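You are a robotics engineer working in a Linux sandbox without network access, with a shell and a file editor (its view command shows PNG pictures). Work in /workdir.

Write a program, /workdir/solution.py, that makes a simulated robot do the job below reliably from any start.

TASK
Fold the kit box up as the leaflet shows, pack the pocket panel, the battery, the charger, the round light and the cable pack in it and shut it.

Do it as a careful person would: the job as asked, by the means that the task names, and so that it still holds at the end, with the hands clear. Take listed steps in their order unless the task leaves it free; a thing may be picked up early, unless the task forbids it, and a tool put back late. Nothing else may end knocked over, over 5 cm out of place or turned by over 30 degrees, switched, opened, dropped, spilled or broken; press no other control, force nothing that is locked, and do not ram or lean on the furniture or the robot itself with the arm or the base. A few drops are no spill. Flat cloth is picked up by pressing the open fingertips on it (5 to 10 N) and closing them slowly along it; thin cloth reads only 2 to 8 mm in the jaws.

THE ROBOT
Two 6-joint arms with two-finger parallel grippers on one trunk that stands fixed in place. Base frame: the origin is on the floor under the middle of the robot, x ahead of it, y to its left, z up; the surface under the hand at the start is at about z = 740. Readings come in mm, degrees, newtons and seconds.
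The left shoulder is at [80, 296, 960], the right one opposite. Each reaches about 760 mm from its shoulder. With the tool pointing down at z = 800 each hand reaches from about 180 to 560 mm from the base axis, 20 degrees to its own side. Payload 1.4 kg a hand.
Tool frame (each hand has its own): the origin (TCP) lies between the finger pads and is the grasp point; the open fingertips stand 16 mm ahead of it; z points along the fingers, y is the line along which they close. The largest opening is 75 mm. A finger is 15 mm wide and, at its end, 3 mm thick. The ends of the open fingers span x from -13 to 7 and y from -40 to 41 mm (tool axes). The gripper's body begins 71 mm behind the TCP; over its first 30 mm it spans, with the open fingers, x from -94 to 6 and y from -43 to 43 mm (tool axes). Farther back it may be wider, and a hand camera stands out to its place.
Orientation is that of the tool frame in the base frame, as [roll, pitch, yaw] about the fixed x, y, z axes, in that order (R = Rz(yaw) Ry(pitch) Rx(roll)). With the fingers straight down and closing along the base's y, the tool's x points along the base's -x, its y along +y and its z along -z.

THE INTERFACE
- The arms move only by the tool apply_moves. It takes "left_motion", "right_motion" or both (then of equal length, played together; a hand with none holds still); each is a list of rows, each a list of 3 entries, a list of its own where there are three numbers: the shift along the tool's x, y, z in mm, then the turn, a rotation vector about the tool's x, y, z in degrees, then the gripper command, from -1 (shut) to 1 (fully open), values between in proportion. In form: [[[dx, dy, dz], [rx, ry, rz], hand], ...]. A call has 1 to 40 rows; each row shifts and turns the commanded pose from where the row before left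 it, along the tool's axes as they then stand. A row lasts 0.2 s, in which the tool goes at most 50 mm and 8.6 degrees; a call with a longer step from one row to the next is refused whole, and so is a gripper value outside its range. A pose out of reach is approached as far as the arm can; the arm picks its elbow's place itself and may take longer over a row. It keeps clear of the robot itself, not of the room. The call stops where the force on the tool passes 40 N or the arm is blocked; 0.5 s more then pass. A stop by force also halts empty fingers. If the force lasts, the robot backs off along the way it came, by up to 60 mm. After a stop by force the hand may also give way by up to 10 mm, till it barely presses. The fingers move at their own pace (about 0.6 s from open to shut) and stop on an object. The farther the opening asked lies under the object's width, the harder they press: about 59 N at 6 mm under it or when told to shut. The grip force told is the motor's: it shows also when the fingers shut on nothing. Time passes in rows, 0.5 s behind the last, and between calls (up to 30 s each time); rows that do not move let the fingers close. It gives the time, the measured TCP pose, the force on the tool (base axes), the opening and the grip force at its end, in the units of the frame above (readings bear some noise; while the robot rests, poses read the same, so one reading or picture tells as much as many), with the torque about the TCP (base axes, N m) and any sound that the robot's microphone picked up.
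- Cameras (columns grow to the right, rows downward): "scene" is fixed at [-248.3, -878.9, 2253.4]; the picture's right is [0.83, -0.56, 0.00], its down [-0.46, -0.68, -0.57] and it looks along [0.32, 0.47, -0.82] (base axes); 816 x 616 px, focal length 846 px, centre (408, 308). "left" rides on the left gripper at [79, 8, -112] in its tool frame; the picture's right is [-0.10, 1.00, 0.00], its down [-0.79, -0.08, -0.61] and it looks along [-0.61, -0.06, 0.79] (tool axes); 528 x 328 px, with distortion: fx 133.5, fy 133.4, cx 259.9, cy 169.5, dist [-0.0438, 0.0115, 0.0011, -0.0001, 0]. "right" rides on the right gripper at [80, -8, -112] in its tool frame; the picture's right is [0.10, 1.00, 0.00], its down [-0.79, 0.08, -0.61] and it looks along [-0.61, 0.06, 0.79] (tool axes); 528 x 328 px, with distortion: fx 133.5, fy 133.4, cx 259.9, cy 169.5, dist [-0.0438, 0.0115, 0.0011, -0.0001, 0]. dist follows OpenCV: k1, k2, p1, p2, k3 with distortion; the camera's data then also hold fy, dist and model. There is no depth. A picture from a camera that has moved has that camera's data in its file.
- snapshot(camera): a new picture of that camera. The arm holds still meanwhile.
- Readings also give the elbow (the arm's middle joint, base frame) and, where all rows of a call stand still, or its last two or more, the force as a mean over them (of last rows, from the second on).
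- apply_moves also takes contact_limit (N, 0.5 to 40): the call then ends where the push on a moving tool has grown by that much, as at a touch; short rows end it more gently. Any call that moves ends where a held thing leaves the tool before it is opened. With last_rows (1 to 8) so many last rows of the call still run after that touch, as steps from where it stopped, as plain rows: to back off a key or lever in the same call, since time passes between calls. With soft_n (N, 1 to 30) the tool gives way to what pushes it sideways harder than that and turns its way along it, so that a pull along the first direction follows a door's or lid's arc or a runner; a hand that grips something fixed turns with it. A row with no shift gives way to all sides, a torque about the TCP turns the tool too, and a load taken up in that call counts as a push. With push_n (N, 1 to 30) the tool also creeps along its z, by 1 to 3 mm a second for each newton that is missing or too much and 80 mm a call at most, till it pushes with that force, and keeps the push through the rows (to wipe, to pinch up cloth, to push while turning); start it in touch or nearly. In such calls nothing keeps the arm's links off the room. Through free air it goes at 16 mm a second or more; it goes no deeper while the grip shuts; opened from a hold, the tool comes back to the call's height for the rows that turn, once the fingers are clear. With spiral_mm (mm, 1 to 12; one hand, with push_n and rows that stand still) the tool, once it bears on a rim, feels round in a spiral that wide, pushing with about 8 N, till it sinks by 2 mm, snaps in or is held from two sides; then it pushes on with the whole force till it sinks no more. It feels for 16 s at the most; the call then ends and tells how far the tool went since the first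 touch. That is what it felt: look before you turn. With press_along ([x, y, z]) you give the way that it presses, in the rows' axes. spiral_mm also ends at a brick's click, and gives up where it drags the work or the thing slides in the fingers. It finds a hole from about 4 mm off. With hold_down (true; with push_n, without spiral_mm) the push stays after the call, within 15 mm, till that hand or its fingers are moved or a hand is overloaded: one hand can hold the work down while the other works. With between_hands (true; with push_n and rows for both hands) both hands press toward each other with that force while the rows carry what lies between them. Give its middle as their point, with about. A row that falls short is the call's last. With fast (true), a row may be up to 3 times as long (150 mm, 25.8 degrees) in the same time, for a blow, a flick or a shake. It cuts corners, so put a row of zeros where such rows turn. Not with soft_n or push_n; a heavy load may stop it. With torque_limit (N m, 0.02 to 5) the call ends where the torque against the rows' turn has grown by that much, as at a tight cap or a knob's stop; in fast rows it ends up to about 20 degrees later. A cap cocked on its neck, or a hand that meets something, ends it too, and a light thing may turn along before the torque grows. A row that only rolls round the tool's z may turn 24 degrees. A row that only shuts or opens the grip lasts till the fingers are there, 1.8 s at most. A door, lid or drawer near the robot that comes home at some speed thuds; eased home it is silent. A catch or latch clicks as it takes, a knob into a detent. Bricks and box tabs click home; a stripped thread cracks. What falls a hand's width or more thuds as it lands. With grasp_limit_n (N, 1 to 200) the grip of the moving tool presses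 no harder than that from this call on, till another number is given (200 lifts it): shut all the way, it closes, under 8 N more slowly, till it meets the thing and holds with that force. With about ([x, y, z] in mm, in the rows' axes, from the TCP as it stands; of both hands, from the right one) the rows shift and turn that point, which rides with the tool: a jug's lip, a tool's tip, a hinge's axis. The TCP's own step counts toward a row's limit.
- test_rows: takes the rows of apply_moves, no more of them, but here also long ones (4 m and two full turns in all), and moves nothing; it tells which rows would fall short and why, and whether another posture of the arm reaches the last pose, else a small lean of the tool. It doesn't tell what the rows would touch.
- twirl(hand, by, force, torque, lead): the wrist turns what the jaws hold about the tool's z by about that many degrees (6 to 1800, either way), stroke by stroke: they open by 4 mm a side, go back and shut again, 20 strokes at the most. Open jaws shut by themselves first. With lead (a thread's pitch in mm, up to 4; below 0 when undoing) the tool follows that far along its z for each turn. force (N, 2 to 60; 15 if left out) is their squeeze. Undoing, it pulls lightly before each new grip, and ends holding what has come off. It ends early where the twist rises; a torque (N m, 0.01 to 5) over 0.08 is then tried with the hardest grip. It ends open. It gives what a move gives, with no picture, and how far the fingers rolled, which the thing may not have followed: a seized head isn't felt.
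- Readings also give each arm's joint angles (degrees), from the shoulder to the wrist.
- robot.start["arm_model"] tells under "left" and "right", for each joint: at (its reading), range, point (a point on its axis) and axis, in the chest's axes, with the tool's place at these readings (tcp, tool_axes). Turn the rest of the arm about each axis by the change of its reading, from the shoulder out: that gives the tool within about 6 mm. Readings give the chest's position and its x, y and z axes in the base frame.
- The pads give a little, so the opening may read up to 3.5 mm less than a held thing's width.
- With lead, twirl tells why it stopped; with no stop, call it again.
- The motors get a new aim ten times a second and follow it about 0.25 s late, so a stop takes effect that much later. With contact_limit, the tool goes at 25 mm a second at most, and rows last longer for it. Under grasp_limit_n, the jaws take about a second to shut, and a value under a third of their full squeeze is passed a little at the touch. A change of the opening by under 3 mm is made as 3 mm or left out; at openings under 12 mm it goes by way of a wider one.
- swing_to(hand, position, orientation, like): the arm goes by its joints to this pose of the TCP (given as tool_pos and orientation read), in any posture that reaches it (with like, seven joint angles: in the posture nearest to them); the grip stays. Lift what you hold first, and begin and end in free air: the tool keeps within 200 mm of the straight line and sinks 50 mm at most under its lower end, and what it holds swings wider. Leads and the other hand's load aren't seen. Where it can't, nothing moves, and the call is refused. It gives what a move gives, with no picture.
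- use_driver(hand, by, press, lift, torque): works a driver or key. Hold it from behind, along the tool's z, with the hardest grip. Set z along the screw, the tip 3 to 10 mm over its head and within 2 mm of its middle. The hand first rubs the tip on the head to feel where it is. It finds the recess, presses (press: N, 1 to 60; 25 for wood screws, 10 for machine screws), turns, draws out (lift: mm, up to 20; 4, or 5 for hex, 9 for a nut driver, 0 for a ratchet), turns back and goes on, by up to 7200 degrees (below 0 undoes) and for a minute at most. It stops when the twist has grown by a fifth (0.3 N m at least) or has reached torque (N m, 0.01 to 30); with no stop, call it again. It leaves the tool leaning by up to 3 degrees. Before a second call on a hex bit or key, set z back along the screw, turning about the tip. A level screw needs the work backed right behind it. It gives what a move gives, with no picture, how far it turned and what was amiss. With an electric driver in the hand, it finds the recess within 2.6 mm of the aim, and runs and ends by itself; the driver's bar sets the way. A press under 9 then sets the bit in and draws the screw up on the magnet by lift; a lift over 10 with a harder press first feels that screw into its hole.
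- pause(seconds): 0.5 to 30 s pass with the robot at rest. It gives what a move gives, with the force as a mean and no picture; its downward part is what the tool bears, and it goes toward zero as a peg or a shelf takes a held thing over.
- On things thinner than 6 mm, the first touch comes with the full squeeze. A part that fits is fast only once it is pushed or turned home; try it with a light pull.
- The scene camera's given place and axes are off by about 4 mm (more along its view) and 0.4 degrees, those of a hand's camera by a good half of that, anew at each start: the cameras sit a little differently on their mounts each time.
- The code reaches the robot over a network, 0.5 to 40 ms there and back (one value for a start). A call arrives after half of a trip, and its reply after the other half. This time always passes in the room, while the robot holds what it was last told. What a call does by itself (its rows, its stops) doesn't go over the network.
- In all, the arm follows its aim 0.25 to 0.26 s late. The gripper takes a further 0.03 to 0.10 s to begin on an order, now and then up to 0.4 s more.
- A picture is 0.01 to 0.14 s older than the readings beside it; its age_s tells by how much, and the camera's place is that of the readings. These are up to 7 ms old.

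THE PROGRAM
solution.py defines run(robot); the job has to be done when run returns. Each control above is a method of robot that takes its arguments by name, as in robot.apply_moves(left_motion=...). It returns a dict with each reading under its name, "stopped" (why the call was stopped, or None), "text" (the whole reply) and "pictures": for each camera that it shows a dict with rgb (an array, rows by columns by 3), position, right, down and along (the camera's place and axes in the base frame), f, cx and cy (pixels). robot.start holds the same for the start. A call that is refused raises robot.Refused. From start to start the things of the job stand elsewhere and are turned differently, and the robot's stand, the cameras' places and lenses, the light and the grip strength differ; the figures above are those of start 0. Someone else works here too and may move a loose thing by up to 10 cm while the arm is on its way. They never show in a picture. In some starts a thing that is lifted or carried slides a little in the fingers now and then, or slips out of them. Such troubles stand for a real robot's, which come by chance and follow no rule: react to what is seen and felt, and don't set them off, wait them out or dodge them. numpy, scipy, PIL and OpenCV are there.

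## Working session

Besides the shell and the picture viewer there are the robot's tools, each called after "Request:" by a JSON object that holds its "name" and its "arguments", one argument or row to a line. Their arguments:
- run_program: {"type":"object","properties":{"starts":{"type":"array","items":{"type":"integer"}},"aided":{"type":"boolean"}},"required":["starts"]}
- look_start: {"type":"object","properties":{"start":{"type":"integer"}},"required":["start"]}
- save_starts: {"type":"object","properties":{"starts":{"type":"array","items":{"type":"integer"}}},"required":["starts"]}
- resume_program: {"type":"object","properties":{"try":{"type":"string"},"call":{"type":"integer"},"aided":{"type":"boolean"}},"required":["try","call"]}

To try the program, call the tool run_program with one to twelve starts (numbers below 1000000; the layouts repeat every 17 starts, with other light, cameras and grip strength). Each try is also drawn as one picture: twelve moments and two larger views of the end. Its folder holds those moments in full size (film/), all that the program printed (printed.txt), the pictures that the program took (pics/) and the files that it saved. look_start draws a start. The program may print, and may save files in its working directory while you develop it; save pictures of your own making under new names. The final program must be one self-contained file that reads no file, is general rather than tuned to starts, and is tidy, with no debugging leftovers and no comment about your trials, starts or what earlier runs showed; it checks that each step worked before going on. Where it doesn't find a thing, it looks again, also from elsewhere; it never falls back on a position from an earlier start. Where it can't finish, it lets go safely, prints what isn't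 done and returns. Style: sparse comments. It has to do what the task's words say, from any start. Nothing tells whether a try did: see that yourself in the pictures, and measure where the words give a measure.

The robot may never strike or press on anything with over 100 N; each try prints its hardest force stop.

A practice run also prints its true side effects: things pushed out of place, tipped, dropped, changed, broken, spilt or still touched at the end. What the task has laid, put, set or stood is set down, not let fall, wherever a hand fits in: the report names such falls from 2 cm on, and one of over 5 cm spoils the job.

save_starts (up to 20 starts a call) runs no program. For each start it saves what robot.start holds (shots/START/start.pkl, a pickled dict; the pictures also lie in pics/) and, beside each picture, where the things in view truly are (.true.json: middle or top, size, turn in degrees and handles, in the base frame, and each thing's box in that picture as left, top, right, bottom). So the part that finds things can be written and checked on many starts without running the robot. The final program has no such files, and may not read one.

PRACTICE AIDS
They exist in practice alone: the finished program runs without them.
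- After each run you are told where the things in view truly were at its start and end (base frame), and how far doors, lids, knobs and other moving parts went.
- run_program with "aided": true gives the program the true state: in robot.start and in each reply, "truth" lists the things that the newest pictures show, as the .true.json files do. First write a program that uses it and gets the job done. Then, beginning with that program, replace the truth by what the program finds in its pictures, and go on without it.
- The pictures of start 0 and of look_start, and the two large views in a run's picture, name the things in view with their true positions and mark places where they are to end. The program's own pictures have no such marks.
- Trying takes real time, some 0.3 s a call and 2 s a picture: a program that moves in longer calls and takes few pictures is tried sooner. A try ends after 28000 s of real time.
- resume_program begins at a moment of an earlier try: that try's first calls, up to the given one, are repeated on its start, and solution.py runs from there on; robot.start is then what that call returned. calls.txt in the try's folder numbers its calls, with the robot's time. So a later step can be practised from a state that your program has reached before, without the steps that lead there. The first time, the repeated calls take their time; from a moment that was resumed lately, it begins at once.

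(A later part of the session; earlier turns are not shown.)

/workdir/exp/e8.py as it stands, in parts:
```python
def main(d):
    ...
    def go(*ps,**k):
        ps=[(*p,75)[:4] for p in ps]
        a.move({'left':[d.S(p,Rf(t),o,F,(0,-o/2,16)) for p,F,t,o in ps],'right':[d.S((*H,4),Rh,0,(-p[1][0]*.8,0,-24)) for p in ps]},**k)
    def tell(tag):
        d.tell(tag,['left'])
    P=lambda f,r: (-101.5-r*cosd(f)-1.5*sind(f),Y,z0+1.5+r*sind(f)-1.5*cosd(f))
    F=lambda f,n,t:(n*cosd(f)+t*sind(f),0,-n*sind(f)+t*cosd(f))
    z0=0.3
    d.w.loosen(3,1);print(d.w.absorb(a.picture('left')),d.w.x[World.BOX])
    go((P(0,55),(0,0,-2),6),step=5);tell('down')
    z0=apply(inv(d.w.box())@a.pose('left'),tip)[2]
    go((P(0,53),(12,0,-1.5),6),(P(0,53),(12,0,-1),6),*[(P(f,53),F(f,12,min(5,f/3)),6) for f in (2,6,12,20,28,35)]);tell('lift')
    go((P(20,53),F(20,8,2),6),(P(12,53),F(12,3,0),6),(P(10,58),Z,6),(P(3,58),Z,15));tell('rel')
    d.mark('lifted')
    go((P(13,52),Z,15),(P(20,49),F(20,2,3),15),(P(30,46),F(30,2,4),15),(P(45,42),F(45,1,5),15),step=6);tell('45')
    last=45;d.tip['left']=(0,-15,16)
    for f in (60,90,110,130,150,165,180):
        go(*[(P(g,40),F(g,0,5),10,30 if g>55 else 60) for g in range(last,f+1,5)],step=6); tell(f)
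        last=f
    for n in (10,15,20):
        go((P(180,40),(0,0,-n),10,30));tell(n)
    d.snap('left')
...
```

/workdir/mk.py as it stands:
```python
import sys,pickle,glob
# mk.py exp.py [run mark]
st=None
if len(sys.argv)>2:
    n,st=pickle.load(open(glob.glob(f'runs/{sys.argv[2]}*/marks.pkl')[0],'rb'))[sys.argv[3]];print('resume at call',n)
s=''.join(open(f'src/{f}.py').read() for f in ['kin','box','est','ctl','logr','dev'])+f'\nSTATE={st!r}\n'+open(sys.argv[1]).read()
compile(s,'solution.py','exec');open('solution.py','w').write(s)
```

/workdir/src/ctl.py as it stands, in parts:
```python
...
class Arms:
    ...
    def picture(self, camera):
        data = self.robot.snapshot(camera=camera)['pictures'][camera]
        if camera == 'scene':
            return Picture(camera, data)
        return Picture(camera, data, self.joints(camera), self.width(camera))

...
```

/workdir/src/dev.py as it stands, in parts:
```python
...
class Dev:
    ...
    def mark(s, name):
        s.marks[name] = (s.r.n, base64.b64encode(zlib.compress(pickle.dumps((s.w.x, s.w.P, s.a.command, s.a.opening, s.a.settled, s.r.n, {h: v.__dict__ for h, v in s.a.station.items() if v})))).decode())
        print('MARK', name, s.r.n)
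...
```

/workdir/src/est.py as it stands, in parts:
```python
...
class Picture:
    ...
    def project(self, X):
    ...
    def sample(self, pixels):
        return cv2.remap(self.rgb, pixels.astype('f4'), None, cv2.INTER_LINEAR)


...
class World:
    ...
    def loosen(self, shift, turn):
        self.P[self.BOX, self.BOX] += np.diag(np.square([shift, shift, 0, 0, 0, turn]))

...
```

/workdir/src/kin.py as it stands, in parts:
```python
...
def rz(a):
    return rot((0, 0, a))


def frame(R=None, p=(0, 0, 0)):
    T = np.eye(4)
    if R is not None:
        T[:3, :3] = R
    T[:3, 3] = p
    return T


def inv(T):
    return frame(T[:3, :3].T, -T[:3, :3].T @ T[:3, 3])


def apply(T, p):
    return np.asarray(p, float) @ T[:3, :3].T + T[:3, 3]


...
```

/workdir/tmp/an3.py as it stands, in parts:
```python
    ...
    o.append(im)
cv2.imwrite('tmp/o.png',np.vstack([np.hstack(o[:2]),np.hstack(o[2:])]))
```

Request:
{"name": "resume_program", "arguments": {
  "try": "runs/016_start7",
  "call": 22,
  "aided": true
}}

```text
start 7: the program ran to its end; ended at 57 s after 17 calls; force stops 0; side effects: kb box is still touched; picture: runs/017_start7/film.png
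truly, at the start (base frame, mm): kit box middle [473.0, 50.0, 741.0], turned 179.0 degrees; pocket panel middle [641.0, -398.0, 748.0], turned 122.0 degrees; kit box inside top [473.0, 48.0, 743.0], turned 179.0 degrees; battery middle [412.0, -359.0, 749.0], turned -60.0 degrees; charger middle [467.0, 505.0, 749.0], turned 126.0 degrees; round light middle [622.0, 303.0, 749.0], turned -10.0 degrees; cable pack middle [352.0, 330.0, 749.0], turned -107.0 degrees; kit box lid flap middle [466.0, -290.0, 741.0], turned to 0.0 degrees (shut 90.0, open 0.0); kit box right lid wing middle [350.0, -182.0, 741.0], turned to 0.0 degrees (shut 90.0, open 0.0); kit box lid middle [468.0, -181.0, 741.0], turned to 0.0 degrees (shut 90.0, open 0.0); kit box inner wall middle [477.0, 227.0, 741.0], turned to -0.0 degrees (shut 90.0, open 0.0); kit box right front ear middle [348.0, 170.0, 741.0], turned to -0.0 degrees (shut 90.0, open 0.0); kit box right back ear middle [343.0, -65.0, 741.0], turned to 0.0 degrees (shut 90.0, open 0.0)
truly, at the end (base frame, mm): kit box middle [468.0, 49.0, 741.0], turned 178.0 degrees; pocket panel middle [641.0, -398.0, 748.0], turned 122.0 degrees; kit box inside top [468.0, 47.0, 743.0], turned 178.0 degrees; charger middle [467.0, 505.0, 749.0], turned 126.0 degrees; round light middle [622.0, 303.0, 749.0], turned -10.0 degrees; cable pack middle [352.0, 330.0, 749.0], turned -107.0 degrees; kit box right side middle [340.0, 52.0, 744.0], turned to 4.5 degrees (shut 90.0, open 0.0); kit box back wall middle [464.0, -69.0, 741.0], turned to 0.1 degrees (shut 90.0, open 0.0); kit box left side middle [596.0, 46.0, 742.0], turned to 0.4 degrees (shut 90.0, open 0.0); kit box left back ear middle [592.0, -72.0, 742.0], turned to 0.3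 degrees (shut 90.0, open 0.0); kit box right front ear middle [343.0, 170.0, 744.0], turned to 0.0 degrees (shut 90.0, open 0.0); kit box front wall middle [471.0, 167.0, 742.0], turned to 0.4 degrees (shut 90.0, open 0.0); kit box right back ear middle [337.0, -65.0, 744.0], turned to 0.1 degrees (shut 90.0, open 0.0); kit box wall top middle [472.0, 197.0, 742.0], turned to -0.1 degrees (shut 90.0, open 0.0); kit box lid middle [461.0, -182.0, 742.0], turned to -0.1 degrees (shut 90.0, open 0.0); kit box inner wall middle [472.0, 226.0, 742.0], turned to 0.0 degrees (shut 90.0, open 0.0)
truly, parts that move: kit box lid flap turns from 90 (shut) to 0 (open) degrees: 0 at the start, 0 to 0 on the way, 0 at the end; kit box right lid wing turns from 90 (shut) to 0 (open) degrees: 0 at the start, 0 to 0 on the way, 0 at the end; kit box lid turns from 90 (shut) to 0 (open) degrees: 0 at the start, -0.1 to 0 on the way, -0.1 at the end; kit box inner wall turns from 90 (shut) to 0 (open) degrees: -0 at the start, -0 to -0 on the way, 0 at the end; kit box right front ear turns from 90 (shut) to 0 (open) degrees: -0 at the start, -0 to -0 on the way, 0 at the end; kit box right back ear turns from 90 (shut) to 0 (open) degrees: 0 at the start, 0 to 0.1 on the way, 0.1 at the end; kit box wall top turns from 90 (shut) to 0 (open) degrees: -0 at the start, -0.1 to -0 on the way, -0.1 at the end; kit box front wall turns from 90 (shut) to 0 (open) degrees: -0 at the start, -0 to 0.4 on the way, 0.4 at the end
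127 [473.9  50.   -0.   -0.    0.   -1. ]
down #24 box 473 50 741 179 t0  | l [-156.3   19.6    0.1] lag [0.  0.9 0.7] F [-1.3  1.5  3.7] w75
lift #25 box 468 49 741 178 t0 rs=5.1 | l [-88.6   6.6  31.5] lag [-5.9  2.3 -6.4] F [ 1.6 -1.6 -1.1] w75
rel #26 box 468 49 741 178 t0  | l [-156.    21.9    3.5] lag [3.  1.4 0.4] F [ 0.6 -1.4  4.2] w75
MARK lifted 26
45 #27 box 468 49 741 178 t0 rs=4.5 | l [-109.5   16.7   35.5] lag [ 0.3  0.9 -0.8] F [-1.4  1.7 -0.5] w75
60 #28 box 468 49 741 178 t0 rs=4.5 | l [-100.4   16.7   39.9] lag [-0.2  1.  -1.6] F [ 0.7 -0.8 -1.1] w30
90 #29 box 468 49 741 178 t0 rs=4.5 | l [-77.1  15.3  46.7] lag [ 1.   1.  -0.1] F [-1.4  1.2  0.1] w30
110 #30 box 468 49 741 178 t0 rs=4.5 | l [-66.8  14.6  42.8] lag [ 0.2  0.4 -0.1] F [-1.6  0.8  0.7] w30
130 #31 box 468 49 741 178 t0 rs=4.5 | l [-60.2  14.7  34. ] lag [-0.  -0.1  0. ] F [-1.2  2.4 -0. ] w30
150 #32 box 468 49 741 178 t0 rs=4.5 | l [-58.1  15.8  21.3] lag [ 0.2 -0.2  0.1] F [-2.2  2.1  0.6] w30
165 #33 box 468 49 741 178 t0 rs=4.5 | l [-59.5  18.3   9.7] lag [ 1.   1.  -0.4] F [-2.   0.8 -0.2] w30
180 #34 box 468 49 741 178 t0 rs=4.5 | l [-62.1  19.3   3.5] lag [3.  0.5 4.3] F [-1.3  0.4  8.2] w30
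10 #35 box 468 49 741 178 t0 rs=4.5 | l [-61.8  18.9   3.2] lag [6.5 1.4 7.8] F [ 0.4 -1.2 12.9] w30
15 #36 box 468 49 741 178 t0 rs=4.5 | l [-62.4  19.9   3.1] lag [ 9.6  3.  11.6] F [-1.3  0.8 16.7] w29
20 #37 box 468 49 741 178 t0 rs=4.5 | l [-61.9  19.3   2.8] lag [13.3  3.7 15. ] F [-0.7  0.9 24.5] w29
  rel #39 box 468 49 741 178 t0 rs=4.5 | 
MARK end 39
real 24 cpu 2
```

```bash
cd /workdir && python3 - <<'E'
s=open('exp/e8.py').read()
i=s.index("    go((P(0,53),(12,0,-1.5)");j=s.index("    d.mark('lifted')")
s=s[:i]+"""    go((P(0,53),(9,0,-1.5),6),(P(0,53),(9,0,-1),6),*[(P(f,53),F(f,9,min(5,f/3)),6) for f in (2,5,8,8)],(P(3,53),F(3,6,0),6),(P(2,53),Z,6),(P(2,55),Z,6),(P(0,55),(0,0,-2),10));tell('pre')
    go((P(0,53),(8,0,-2),10),(P(0,53),(8,0,-1),10));tell('push')
    go(*[(P(f,53),F(f,8,min(5,f/3)),10) for f in (2,6,12,20,28)]);tell('lift')
    go((P(15,53),F(15,5,2),6),(P(10,53),F(10,1,0),6),(P(9,58),Z,6),(P(2,58),Z,15));tell('rel')
"""+s[j:]
open('exp/e8.py','w').write(s)
E
python3 mk.py exp/e8.py 016 pre
```

```text
resume at call 22
```

Request:
{"name": "resume_program", "arguments": {
  "try": "runs/016_start7",
  "call": 22,
  "aided": true
}}

```text
start 7: the program ran to its end; ended at 60 s after 19 calls; force stops 0; side effects: kb box is still touched; picture: runs/018_start7/film.png
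truly, at the start (base frame, mm): kit box middle [473.0, 50.0, 741.0], turned 179.0 degrees; pocket panel middle [641.0, -398.0, 748.0], turned 122.0 degrees; kit box inside top [473.0, 48.0, 743.0], turned 179.0 degrees; battery middle [412.0, -359.0, 749.0], turned -60.0 degrees; charger middle [467.0, 505.0, 749.0], turned 126.0 degrees; round light middle [622.0, 303.0, 749.0], turned -10.0 degrees; cable pack middle [352.0, 330.0, 749.0], turned -107.0 degrees; kit box lid flap middle [466.0, -290.0, 741.0], turned to 0.0 degrees (shut 90.0, open 0.0); kit box right lid wing middle [350.0, -182.0, 741.0], turned to 0.0 degrees (shut 90.0, open 0.0); kit box lid middle [468.0, -181.0, 741.0], turned to 0.0 degrees (shut 90.0, open 0.0); kit box inner wall middle [477.0, 227.0, 741.0], turned to -0.0 degrees (shut 90.0, open 0.0); kit box right front ear middle [348.0, 170.0, 741.0], turned to -0.0 degrees (shut 90.0, open 0.0); kit box right back ear middle [343.0, -65.0, 741.0], turned to 0.0 degrees (shut 90.0, open 0.0)
truly, at the end (base frame, mm): kit box middle [475.0, 51.0, 741.0], turned 178.0 degrees; pocket panel middle [641.0, -398.0, 748.0], turned 122.0 degrees; kit box inside top [475.0, 49.0, 743.0], turned 178.0 degrees; charger middle [467.0, 505.0, 749.0], turned 126.0 degrees; round light middle [622.0, 303.0, 749.0], turned -10.0 degrees; cable pack middle [352.0, 330.0, 749.0], turned -107.0 degrees; kit box right side middle [376.0, 54.0, 768.0], turned to 93.7 degrees (shut 90.0, open 0.0); kit box back wall middle [471.0, -68.0, 742.0], turned to 0.2 degrees (shut 90.0, open 0.0); kit box right front ear middle [359.0, 164.0, 769.0], turned to -43.0 degrees (shut 90.0, open 0.0); kit box left side middle [603.0, 46.0, 742.0], turned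 to 0.1 degrees (shut 90.0, open 0.0); kit box left back ear middle [599.0, -71.0, 742.0], turned to 0.1 degrees (shut 90.0, open 0.0); kit box right back ear middle [352.0, -55.0, 769.0], turned to -42.9 degrees (shut 90.0, open 0.0); kit box front wall middle [479.0, 169.0, 742.0], turned to 0.1 degrees (shut 90.0, open 0.0); kit box wall top middle [480.0, 199.0, 742.0], turned to -0.0 degrees (shut 90.0, open 0.0); kit box lid middle [467.0, -181.0, 742.0], turned to -0.2 degrees (shut 90.0, open 0.0); kit box left front ear middle [607.0, 164.0, 742.0], turned to -0.0 degrees (shut 90.0, open 0.0)
truly, parts that move: kit box lid flap turns from 90 (shut) to 0 (open) degrees: 0 at the start, 0 to 0 on the way, 0 at the end; kit box right lid wing turns from 90 (shut) to 0 (open) degrees: 0 at the start, 0 to 0 on the way, 0 at the end; kit box lid turns from 90 (shut) to 0 (open) degrees: 0 at the start, -0.2 to 0 on the way, -0.2 at the end; kit box inner wall turns from 90 (shut) to 0 (open) degrees: -0 at the start, -0 to -0 on the way, -0 at the end; kit box right front ear turns from 90 (shut) to 0 (open) degrees: -0 at the start, -78.9 to -0 on the way, -43 at the end; kit box right back ear turns from 90 (shut) to 0 (open) degrees: 0 at the start, -78.8 to 0.1 on the way, -42.9 at the end; kit box wall top turns from 90 (shut) to 0 (open) degrees: -0 at the start, -0 to -0 on the way, -0 at the end; kit box front wall turns from 90 (shut) to 0 (open) degrees: -0 at the start, -0 to 0.3 on the way, 0.1 at the end
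127 [473.9  50.   -0.   -0.    0.   -1. ]
down #24 box 473 50 741 179 t0  | l [-156.5   19.7    0.1] lag [-0.1  0.9  0.7] F [-0.2  0.9  4.1] w75
pre #25 box 473 50 741 179 t0 rs=1.4 | l [-155.6   20.1    0.7] lag [0.9 0.9 1.5] F [ 1.7 -1.8  7.4] w75
push #26 box 473 50 741 179 t0 rs=1.4 | l [-155.8   21.3    0.4] lag [-33.2  11.5  -8.9] F [-9.8  1.4  2.7] w75
lift #27 box 473 50 741 179 t0 rs=28 | l [-150.1   20.8   24.8] lag [-38.8  11.9 -12.8] F [-9.   1.8 -2.5] w75
rel #28 box 473 50 741 179 t0 rs=10 | l [-159.8   19.2    1.3] lag [-0.2 -0.6 -0.9] F [ 0.6 -1.2 -1.2] w75
MARK lifted 28
45 #29 box 474 50 741 179 t0 rs=34 | l [-146.9   20.    29.1] lag [-29.8   5.5 -10.4] F [-11.1   2.6   0.2] w75
60 #30 box 475 51 741 178 t0 rs=48 | l [-135.3   21.9   36.4] lag [-29.4   7.4  -6.3] F [-5.6 -0.9  1.8] w31
90 #31 box 475 51 741 178 t0 rs=88 | l [-102.5   21.    43.7] lag [-20.2   6.9  -3.6] F [-7.6  3.2  3.2] w31
110 #32 box 475 51 741 178 t0 rs=113 | l [-84.5  21.1  41.2] lag [-14.7   6.7  -2.2] F [-6.2  2.1  2. ] w31
130 #33 box 475 51 741 178 t0 rs=133 | l [-71.9  20.4  33.1] lag [-10.1   5.5  -1.4] F [-4.7  1.5  3. ] w31
150 #34 box 475 51 741 178 t0 rbe=-12 rfe=-12 rs=141 | l [-67.7  21.2  28.8] lag [-8.1  5.   6.2] F [-5.  -0.8 12. ] w30
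165 #35 box 475 51 741 178 t0 rbe=-30 rfe=-30 rs=148 | l [-64.3  20.8  24.3] lag [-3.8  3.7 12. ] F [-3.1 -3.1 21.4] w30
180 #36 box 475 51 741 178 t0 rbe=-78 rfe=-78 rs=161 | l [-60.1  20.4  15.4] lag [ 3.8  1.7 14.5] F [-3.6 -1.9 25. ] w30
10 #37 box 475 51 741 178 t0 rbe=-79 rfe=-79 rs=162 | l [-61.4  22.2  14.1] lag [ 6.2  4.2 17.2] F [-2.8 -0.  27.1] w30
15 #38 box 475 51 741 178 t0 rbe=-79 rfe=-79 rs=162 | l [-61.7  22.9  11.9] lag [ 9.1  6.  19. ] F [-3.2 -0.7 29. ] w30
20 #39 box 475 51 741 178 t0 rbe=-79 rfe=-79 rs=162 | l [-62.2  24.    9.8] lag [12.4  7.9 20.9] F [-3.9 -1.  35.2] w30
  rel #41 box 475 51 741 178 t0 rbe=-43 rfe=-43 rs=94 | 
MARK end 41
real 30 cpu 2
```

```bash
cd /workdir && python3 - <<'E'
s=open('exp/e8.py').read()
i=s.index("    d.w.loosen(3,1)")
s=s[:i]+"""    go((P(11,52),Z,15),(P(20,49),F(20,5,5),15),(P(30,46),F(30,5,6),15),(P(45,43),F(45,3,6.5),15),step=6);tell('45')
    last=45;d.tip['left']=(0,-15,16)
    for f,wait in ((90,0),(90,0),(90,10),(133,0),(133,0),(133,3),(133,10),(133,30)):
        go(*[(P(g,41),F(g,0,6 if g<110 else 5),10,30 if g>55 else 60) for g in np.linspace(last,f,8)],step=10); tell((f,wait))
        if wait: a.reply=d.r.pause(seconds=wait);tell('')
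        last=f-75
        go(*[(P(g,41),F(g,0,n),10,30 if g>55 else 60) for g,n in zip(np.linspace(f,last,6),(4,3,2,1,0,0))],step=10); d.tell('  rel',[])
        last=f-45
    a.reply=d.r.pause(seconds=30);tell('30s')
    d.mark('end')
"""
open('exp/e9.py','w').write(s)
E
python3 mk.py exp/e9.py 018 lifted
```

```text
resume at call 28
```

Request:
{"name": "resume_program", "arguments": {
  "try": "runs/018_start7",
  "call": 28,
  "aided": true
}}

```text
start 7: the program ran to its end; ended at 171 s after 22 calls; force stops 0; side effects: kb box is still touched; picture: runs/019_start7/film.png
truly, at the start (base frame, mm): kit box middle [473.0, 50.0, 741.0], turned 179.0 degrees; pocket panel middle [641.0, -398.0, 748.0], turned 122.0 degrees; kit box inside top [473.0, 48.0, 743.0], turned 179.0 degrees; battery middle [412.0, -359.0, 749.0], turned -60.0 degrees; charger middle [467.0, 505.0, 749.0], turned 126.0 degrees; round light middle [622.0, 303.0, 749.0], turned -10.0 degrees; cable pack middle [352.0, 330.0, 749.0], turned -107.0 degrees; kit box lid flap middle [466.0, -290.0, 741.0], turned to 0.0 degrees (shut 90.0, open 0.0); kit box right lid wing middle [350.0, -182.0, 741.0], turned to 0.0 degrees (shut 90.0, open 0.0); kit box lid middle [468.0, -181.0, 741.0], turned to 0.0 degrees (shut 90.0, open 0.0); kit box inner wall middle [477.0, 227.0, 741.0], turned to -0.0 degrees (shut 90.0, open 0.0); kit box right front ear middle [348.0, 170.0, 741.0], turned to -0.0 degrees (shut 90.0, open 0.0); kit box right back ear middle [343.0, -65.0, 741.0], turned to 0.0 degrees (shut 90.0, open 0.0)
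truly, at the end (base frame, mm): kit box middle [474.0, 51.0, 741.0], turned 178.0 degrees; pocket panel middle [641.0, -398.0, 748.0], turned 122.0 degrees; kit box inside top [474.0, 49.0, 743.0], turned 178.0 degrees; battery middle [412.0, -359.0, 749.0], turned -60.0 degrees; charger middle [467.0, 505.0, 749.0], turned 126.0 degrees; round light middle [622.0, 303.0, 749.0], turned -10.0 degrees; cable pack middle [352.0, 330.0, 749.0], turned -107.0 degrees; kit box right side middle [369.0, 54.0, 768.0], turned to 81.8 degrees (shut 90.0, open 0.0); kit box back wall middle [470.0, -68.0, 741.0], turned to 0.1 degrees (shut 90.0, open 0.0); kit box right front ear middle [372.0, 172.0, 768.0], turned to -1.0 degrees (shut 90.0, open 0.0); kit box left side middle [602.0, 46.0, 742.0], turned to 0.1 degrees (shut 90.0, open 0.0); kit box left back ear middle [598.0, -71.0, 742.0], turned to 0.1 degrees (shut 90.0, open 0.0); kit box right back ear middle [365.0, -63.0, 768.0], turned to -0.9 degrees (shut 90.0, open 0.0); kit box front wall middle [478.0, 169.0, 742.0], turned to 0.0 degrees (shut 90.0, open 0.0); kit box wall top middle [479.0, 199.0, 742.0], turned to -0.0 degrees (shut 90.0, open 0.0); kit box lid middle [467.0, -181.0, 742.0], turned to -0.1 degrees (shut 90.0, open 0.0)
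truly, parts that move: kit box lid flap turns from 90 (shut) to 0 (open) degrees: 0 at the start, 0 to 0 on the way, 0 at the end; kit box right lid wing turns from 90 (shut) to 0 (open) degrees: 0 at the start, 0 to 0 on the way, 0 at the end; kit box lid turns from 90 (shut) to 0 (open) degrees: 0 at the start, -0.1 to 0 on the way, -0.1 at the end; kit box inner wall turns from 90 (shut) to 0 (open) degrees: -0 at the start, -0 to -0 on the way, -0 at the end; kit box right front ear turns from 90 (shut) to 0 (open) degrees: -0 at the start, -6.5 to -0 on the way, -1 at the end; kit box right back ear turns from 90 (shut) to 0 (open) degrees: 0 at the start, -6.5 to 0.1 on the way, -0.9 at the end; kit box wall top turns from 90 (shut) to 0 (open) degrees: -0 at the start, -0 to -0 on the way, -0 at the end; kit box front wall turns from 90 (shut) to 0 (open) degrees: -0 at the start, -0 to 0.1 on the way, 0 at the end
45 #29 box 474 50 741 179 t0 rs=36 | l [-146.4   19.8   29.7] lag [-37.7   7.9 -14.2] F [-11.7   0.3   0.1] w75
(90, 0) #30 box 474 50 741 178 t0 rs=100 | l [-95.1  21.2  43.8] lag [-17.9   7.9  -5.6] F [-6.2  2.6 -0. ] w30
  rel #31 box 474 50 741 178 t0 rs=49 | 
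(90, 0) #32 box 474 50 741 178 t0 rs=104 | l [-91.7  17.   45. ] lag [-15.    4.1  -4.4] F [-4.9  1.6 -1.1] w30
  rel #33 box 474 50 741 178 t0 rs=53 | 
(90, 10) #34 box 474 50 741 178 t0 rs=103 | l [-92.5  17.4  44.8] lag [-15.6   4.3  -4.4] F [-6.7  3.7 -0.4] w31
 #35 box 474 50 741 178 t0 rs=104 | l [-91.6  17.3  45. ] lag [-14.8   4.3  -4.3] F [-2.5 -0.4  0.1] w31
  rel #36 box 474 50 741 178 t0 rs=61 | 
(133, 0) #37 box 474 50 741 178 t0 rbe=-1.1 rfe=-1.1 rs=135 | l [-68.9  16.9  34.9] lag [-8.2  2.1  1.2] F [-4.3  1.   6.1] w31
  rel #38 box 474 50 741 178 t0 rbe=-1.3 rfe=-1.3 rs=69 | 
(133, 0) #39 box 474 50 741 178 t0 rbe=-4.4 rfe=-4.4 rs=137 | l [-64.8  14.9  36.5] lag [-5.1  0.4  2.6] F [-3.5 -0.3  6.8] w31
  rel #40 box 474 50 741 178 t0 rbe=-1.1 rfe=-1.1 rs=74 | 
(133, 3) #41 box 474 50 741 178 t0 rbe=-4.6 rfe=-4.6 rs=137 | l [-64.1  13.6  36.6] lag [-4.5 -0.7  2.7] F [-5.3  0.1  6.9] w31
 #42 box 474 50 741 178 t0 rbe=-5.9 rfe=-5.9 rs=138 | l [-63.9  13.6  36.6] lag [-4.4 -0.7  2.7] F [-2.7  0.2  5.3] w31
  rel #43 box 474 50 741 178 t0 rbe=-0.9 rfe=-1.0 rs=80 | 
(133, 10) #44 box 474 50 741 178 t0 rbe=-4.7 rfe=-4.7 rs=137 | l [-63.1  13.7  38. ] lag [-3.8 -0.5  3.8] F [-4.1  0.9  6.3] w30
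 #45 box 474 50 741 178 t0 rbe=-6.5 rfe=-6.5 rs=138 | l [-62.8  13.5  38. ] lag [-3.6 -0.6  3.8] F [-1.8  0.9  5.8] w30
  rel #46 box 474 50 741 178 t0 rbe=-1.2 rfe=-1.2 rs=82 | 
(133, 30) #47 box 474 50 741 178 t0 rbe=-3.6 rfe=-3.7 rs=137 | l [-65.4  16.1  37. ] lag [-5.4  1.3  3.1] F [-1.7 -1.6  5.6] w31
 #48 box 474 51 741 178 t0 rbe=-6.1 rfe=-6.2 rs=138 | l [-65.1  16.2  36.4] lag [-5.1  1.4  2.6] F [-1.3 -0.9  5.4] w30
  rel #49 box 474 51 741 178 t0 rbe=-0.9 rfe=-1.0 rs=82 | 
30s #50 box 474 51 741 178 t0 rbe=-0.9 rfe=-1.0 rs=82 | l [-125.4   19.8   35.5] lag [-0.5 -0.4 -0.1] F [-1.   0.7  0.9] w30
MARK end 50
real 95 cpu 3
```

```bash
cd /workdir && cat > tmp/lib.py <<'E'
import pickle,glob,json,sys
for f in ['kin','box','est','ctl']: exec(open(f'/workdir/src/{f}.py').read())
np.set_printoptions(precision=1,suppress=True,linewidth=200)
def truth(s):
    t=json.load(open(glob.glob(f'/workdir/shots/{s}/pics/*scene.true.json')[0]))
    return {x['name']:x for x in t}
def start(s): return pickle.load(open(f'/workdir/shots/{s}/start.pkl','rb'))
def truebox(s):
    b=truth(s)['kit box'];return frame(rz(b['yaw']+180),(*b['centre'][:2],740))
E
cat > tmp/r.py <<'E'
exec(open('tmp/lib.py').read())
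ims=[]
for s in range(17):
    pic=Picture('scene',start(s)['pictures']['scene']);B=truebox(s)
    if s==6: B=B@frame(rz(180),(0,-160,0))
    X,Y=np.meshgrid(np.arange(420,-260,-2.5),np.arange(480,-640,-2.5),indexing='ij')
    im=pic.sample(pic.project(apply(inv(pic.given)@B,np.stack([X,Y,0*X],-1))))
    im=np.ascontiguousarray((255*(im/255)**.7).astype('u1')[...,::-1])
    for x in(200,300,-200): cv2.line(im,(0,int((420-x)/2.5)),(999,int((420-x)/2.5)),(0,0,255),1)
    cv2.putText(im,str(s),(3,18),0,.7,(0,255,255),2);ims.append(im)
ims+=[ims[0]*0]*3
cv2.imwrite('tmp/o.png',np.vstack([np.hstack(ims[i:i+4]) for i in range(0,20,4)]))
E
python3 tmp/r.py
```

```text
Traceback (most recent call last):
  File "/workdir/tmp/r.py", line 4, in <module>
    pic=Picture('scene',start(s)['pictures']['scene']);B=truebox(s)
                                                         ~~~~~~~^^^
  File "<string>", line 9, in truebox
  File "<string>", line 6, in truth
TypeError: string indices must be integers, not 'str'
```

View /workdir/tmp/o.png

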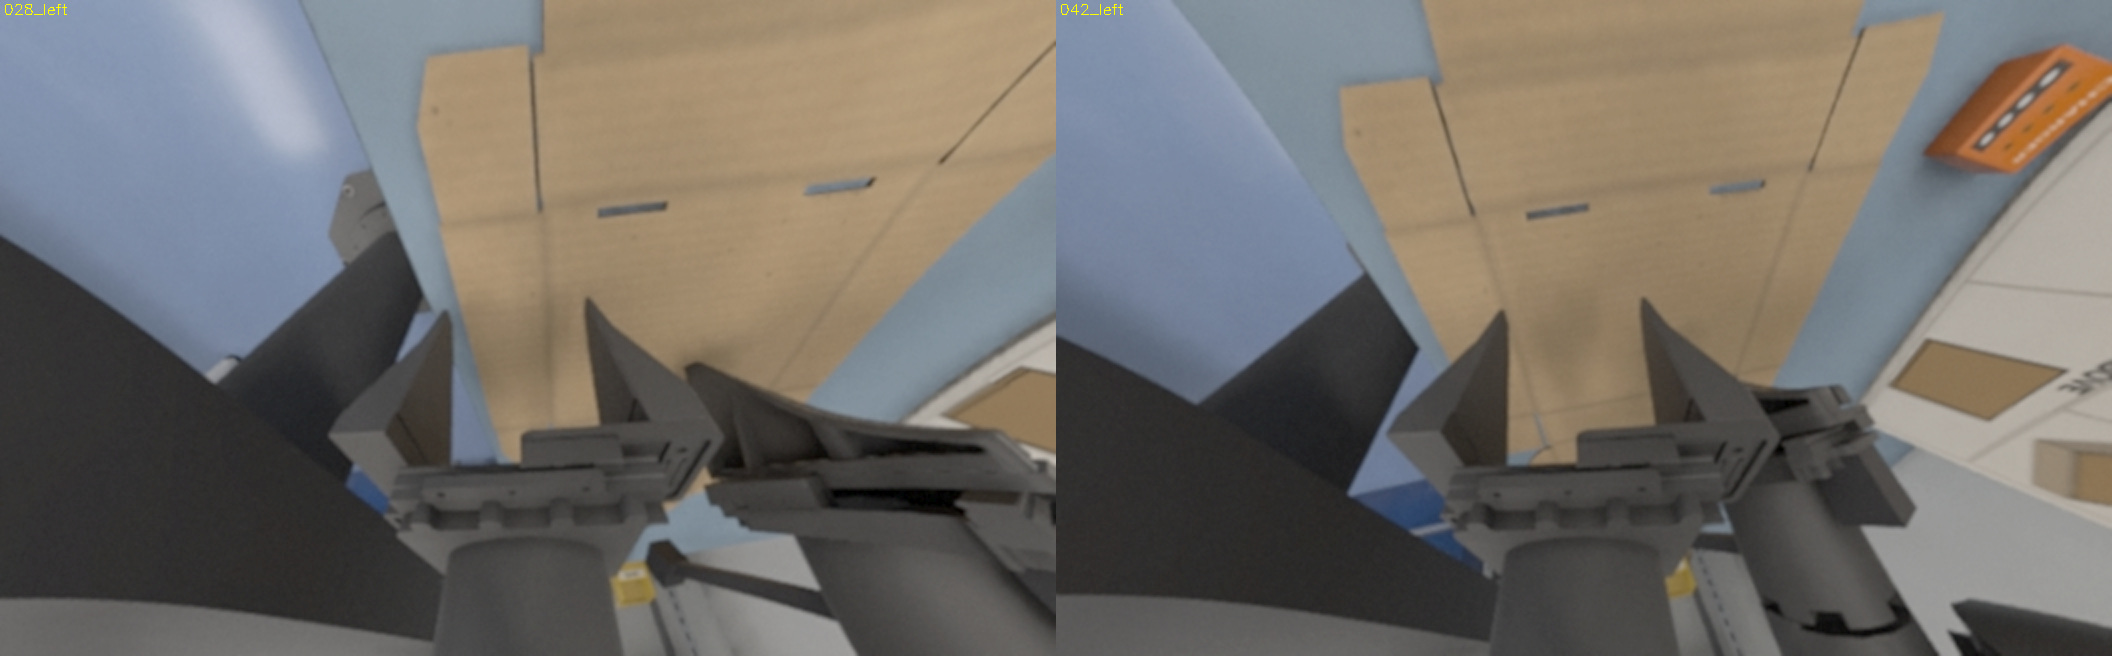

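```bash
cd /workdir && sed -i "s/for x in t}/for x in t['things']}/" tmp/lib.py && python3 tmp/r.py
```

```text
(no output)
```

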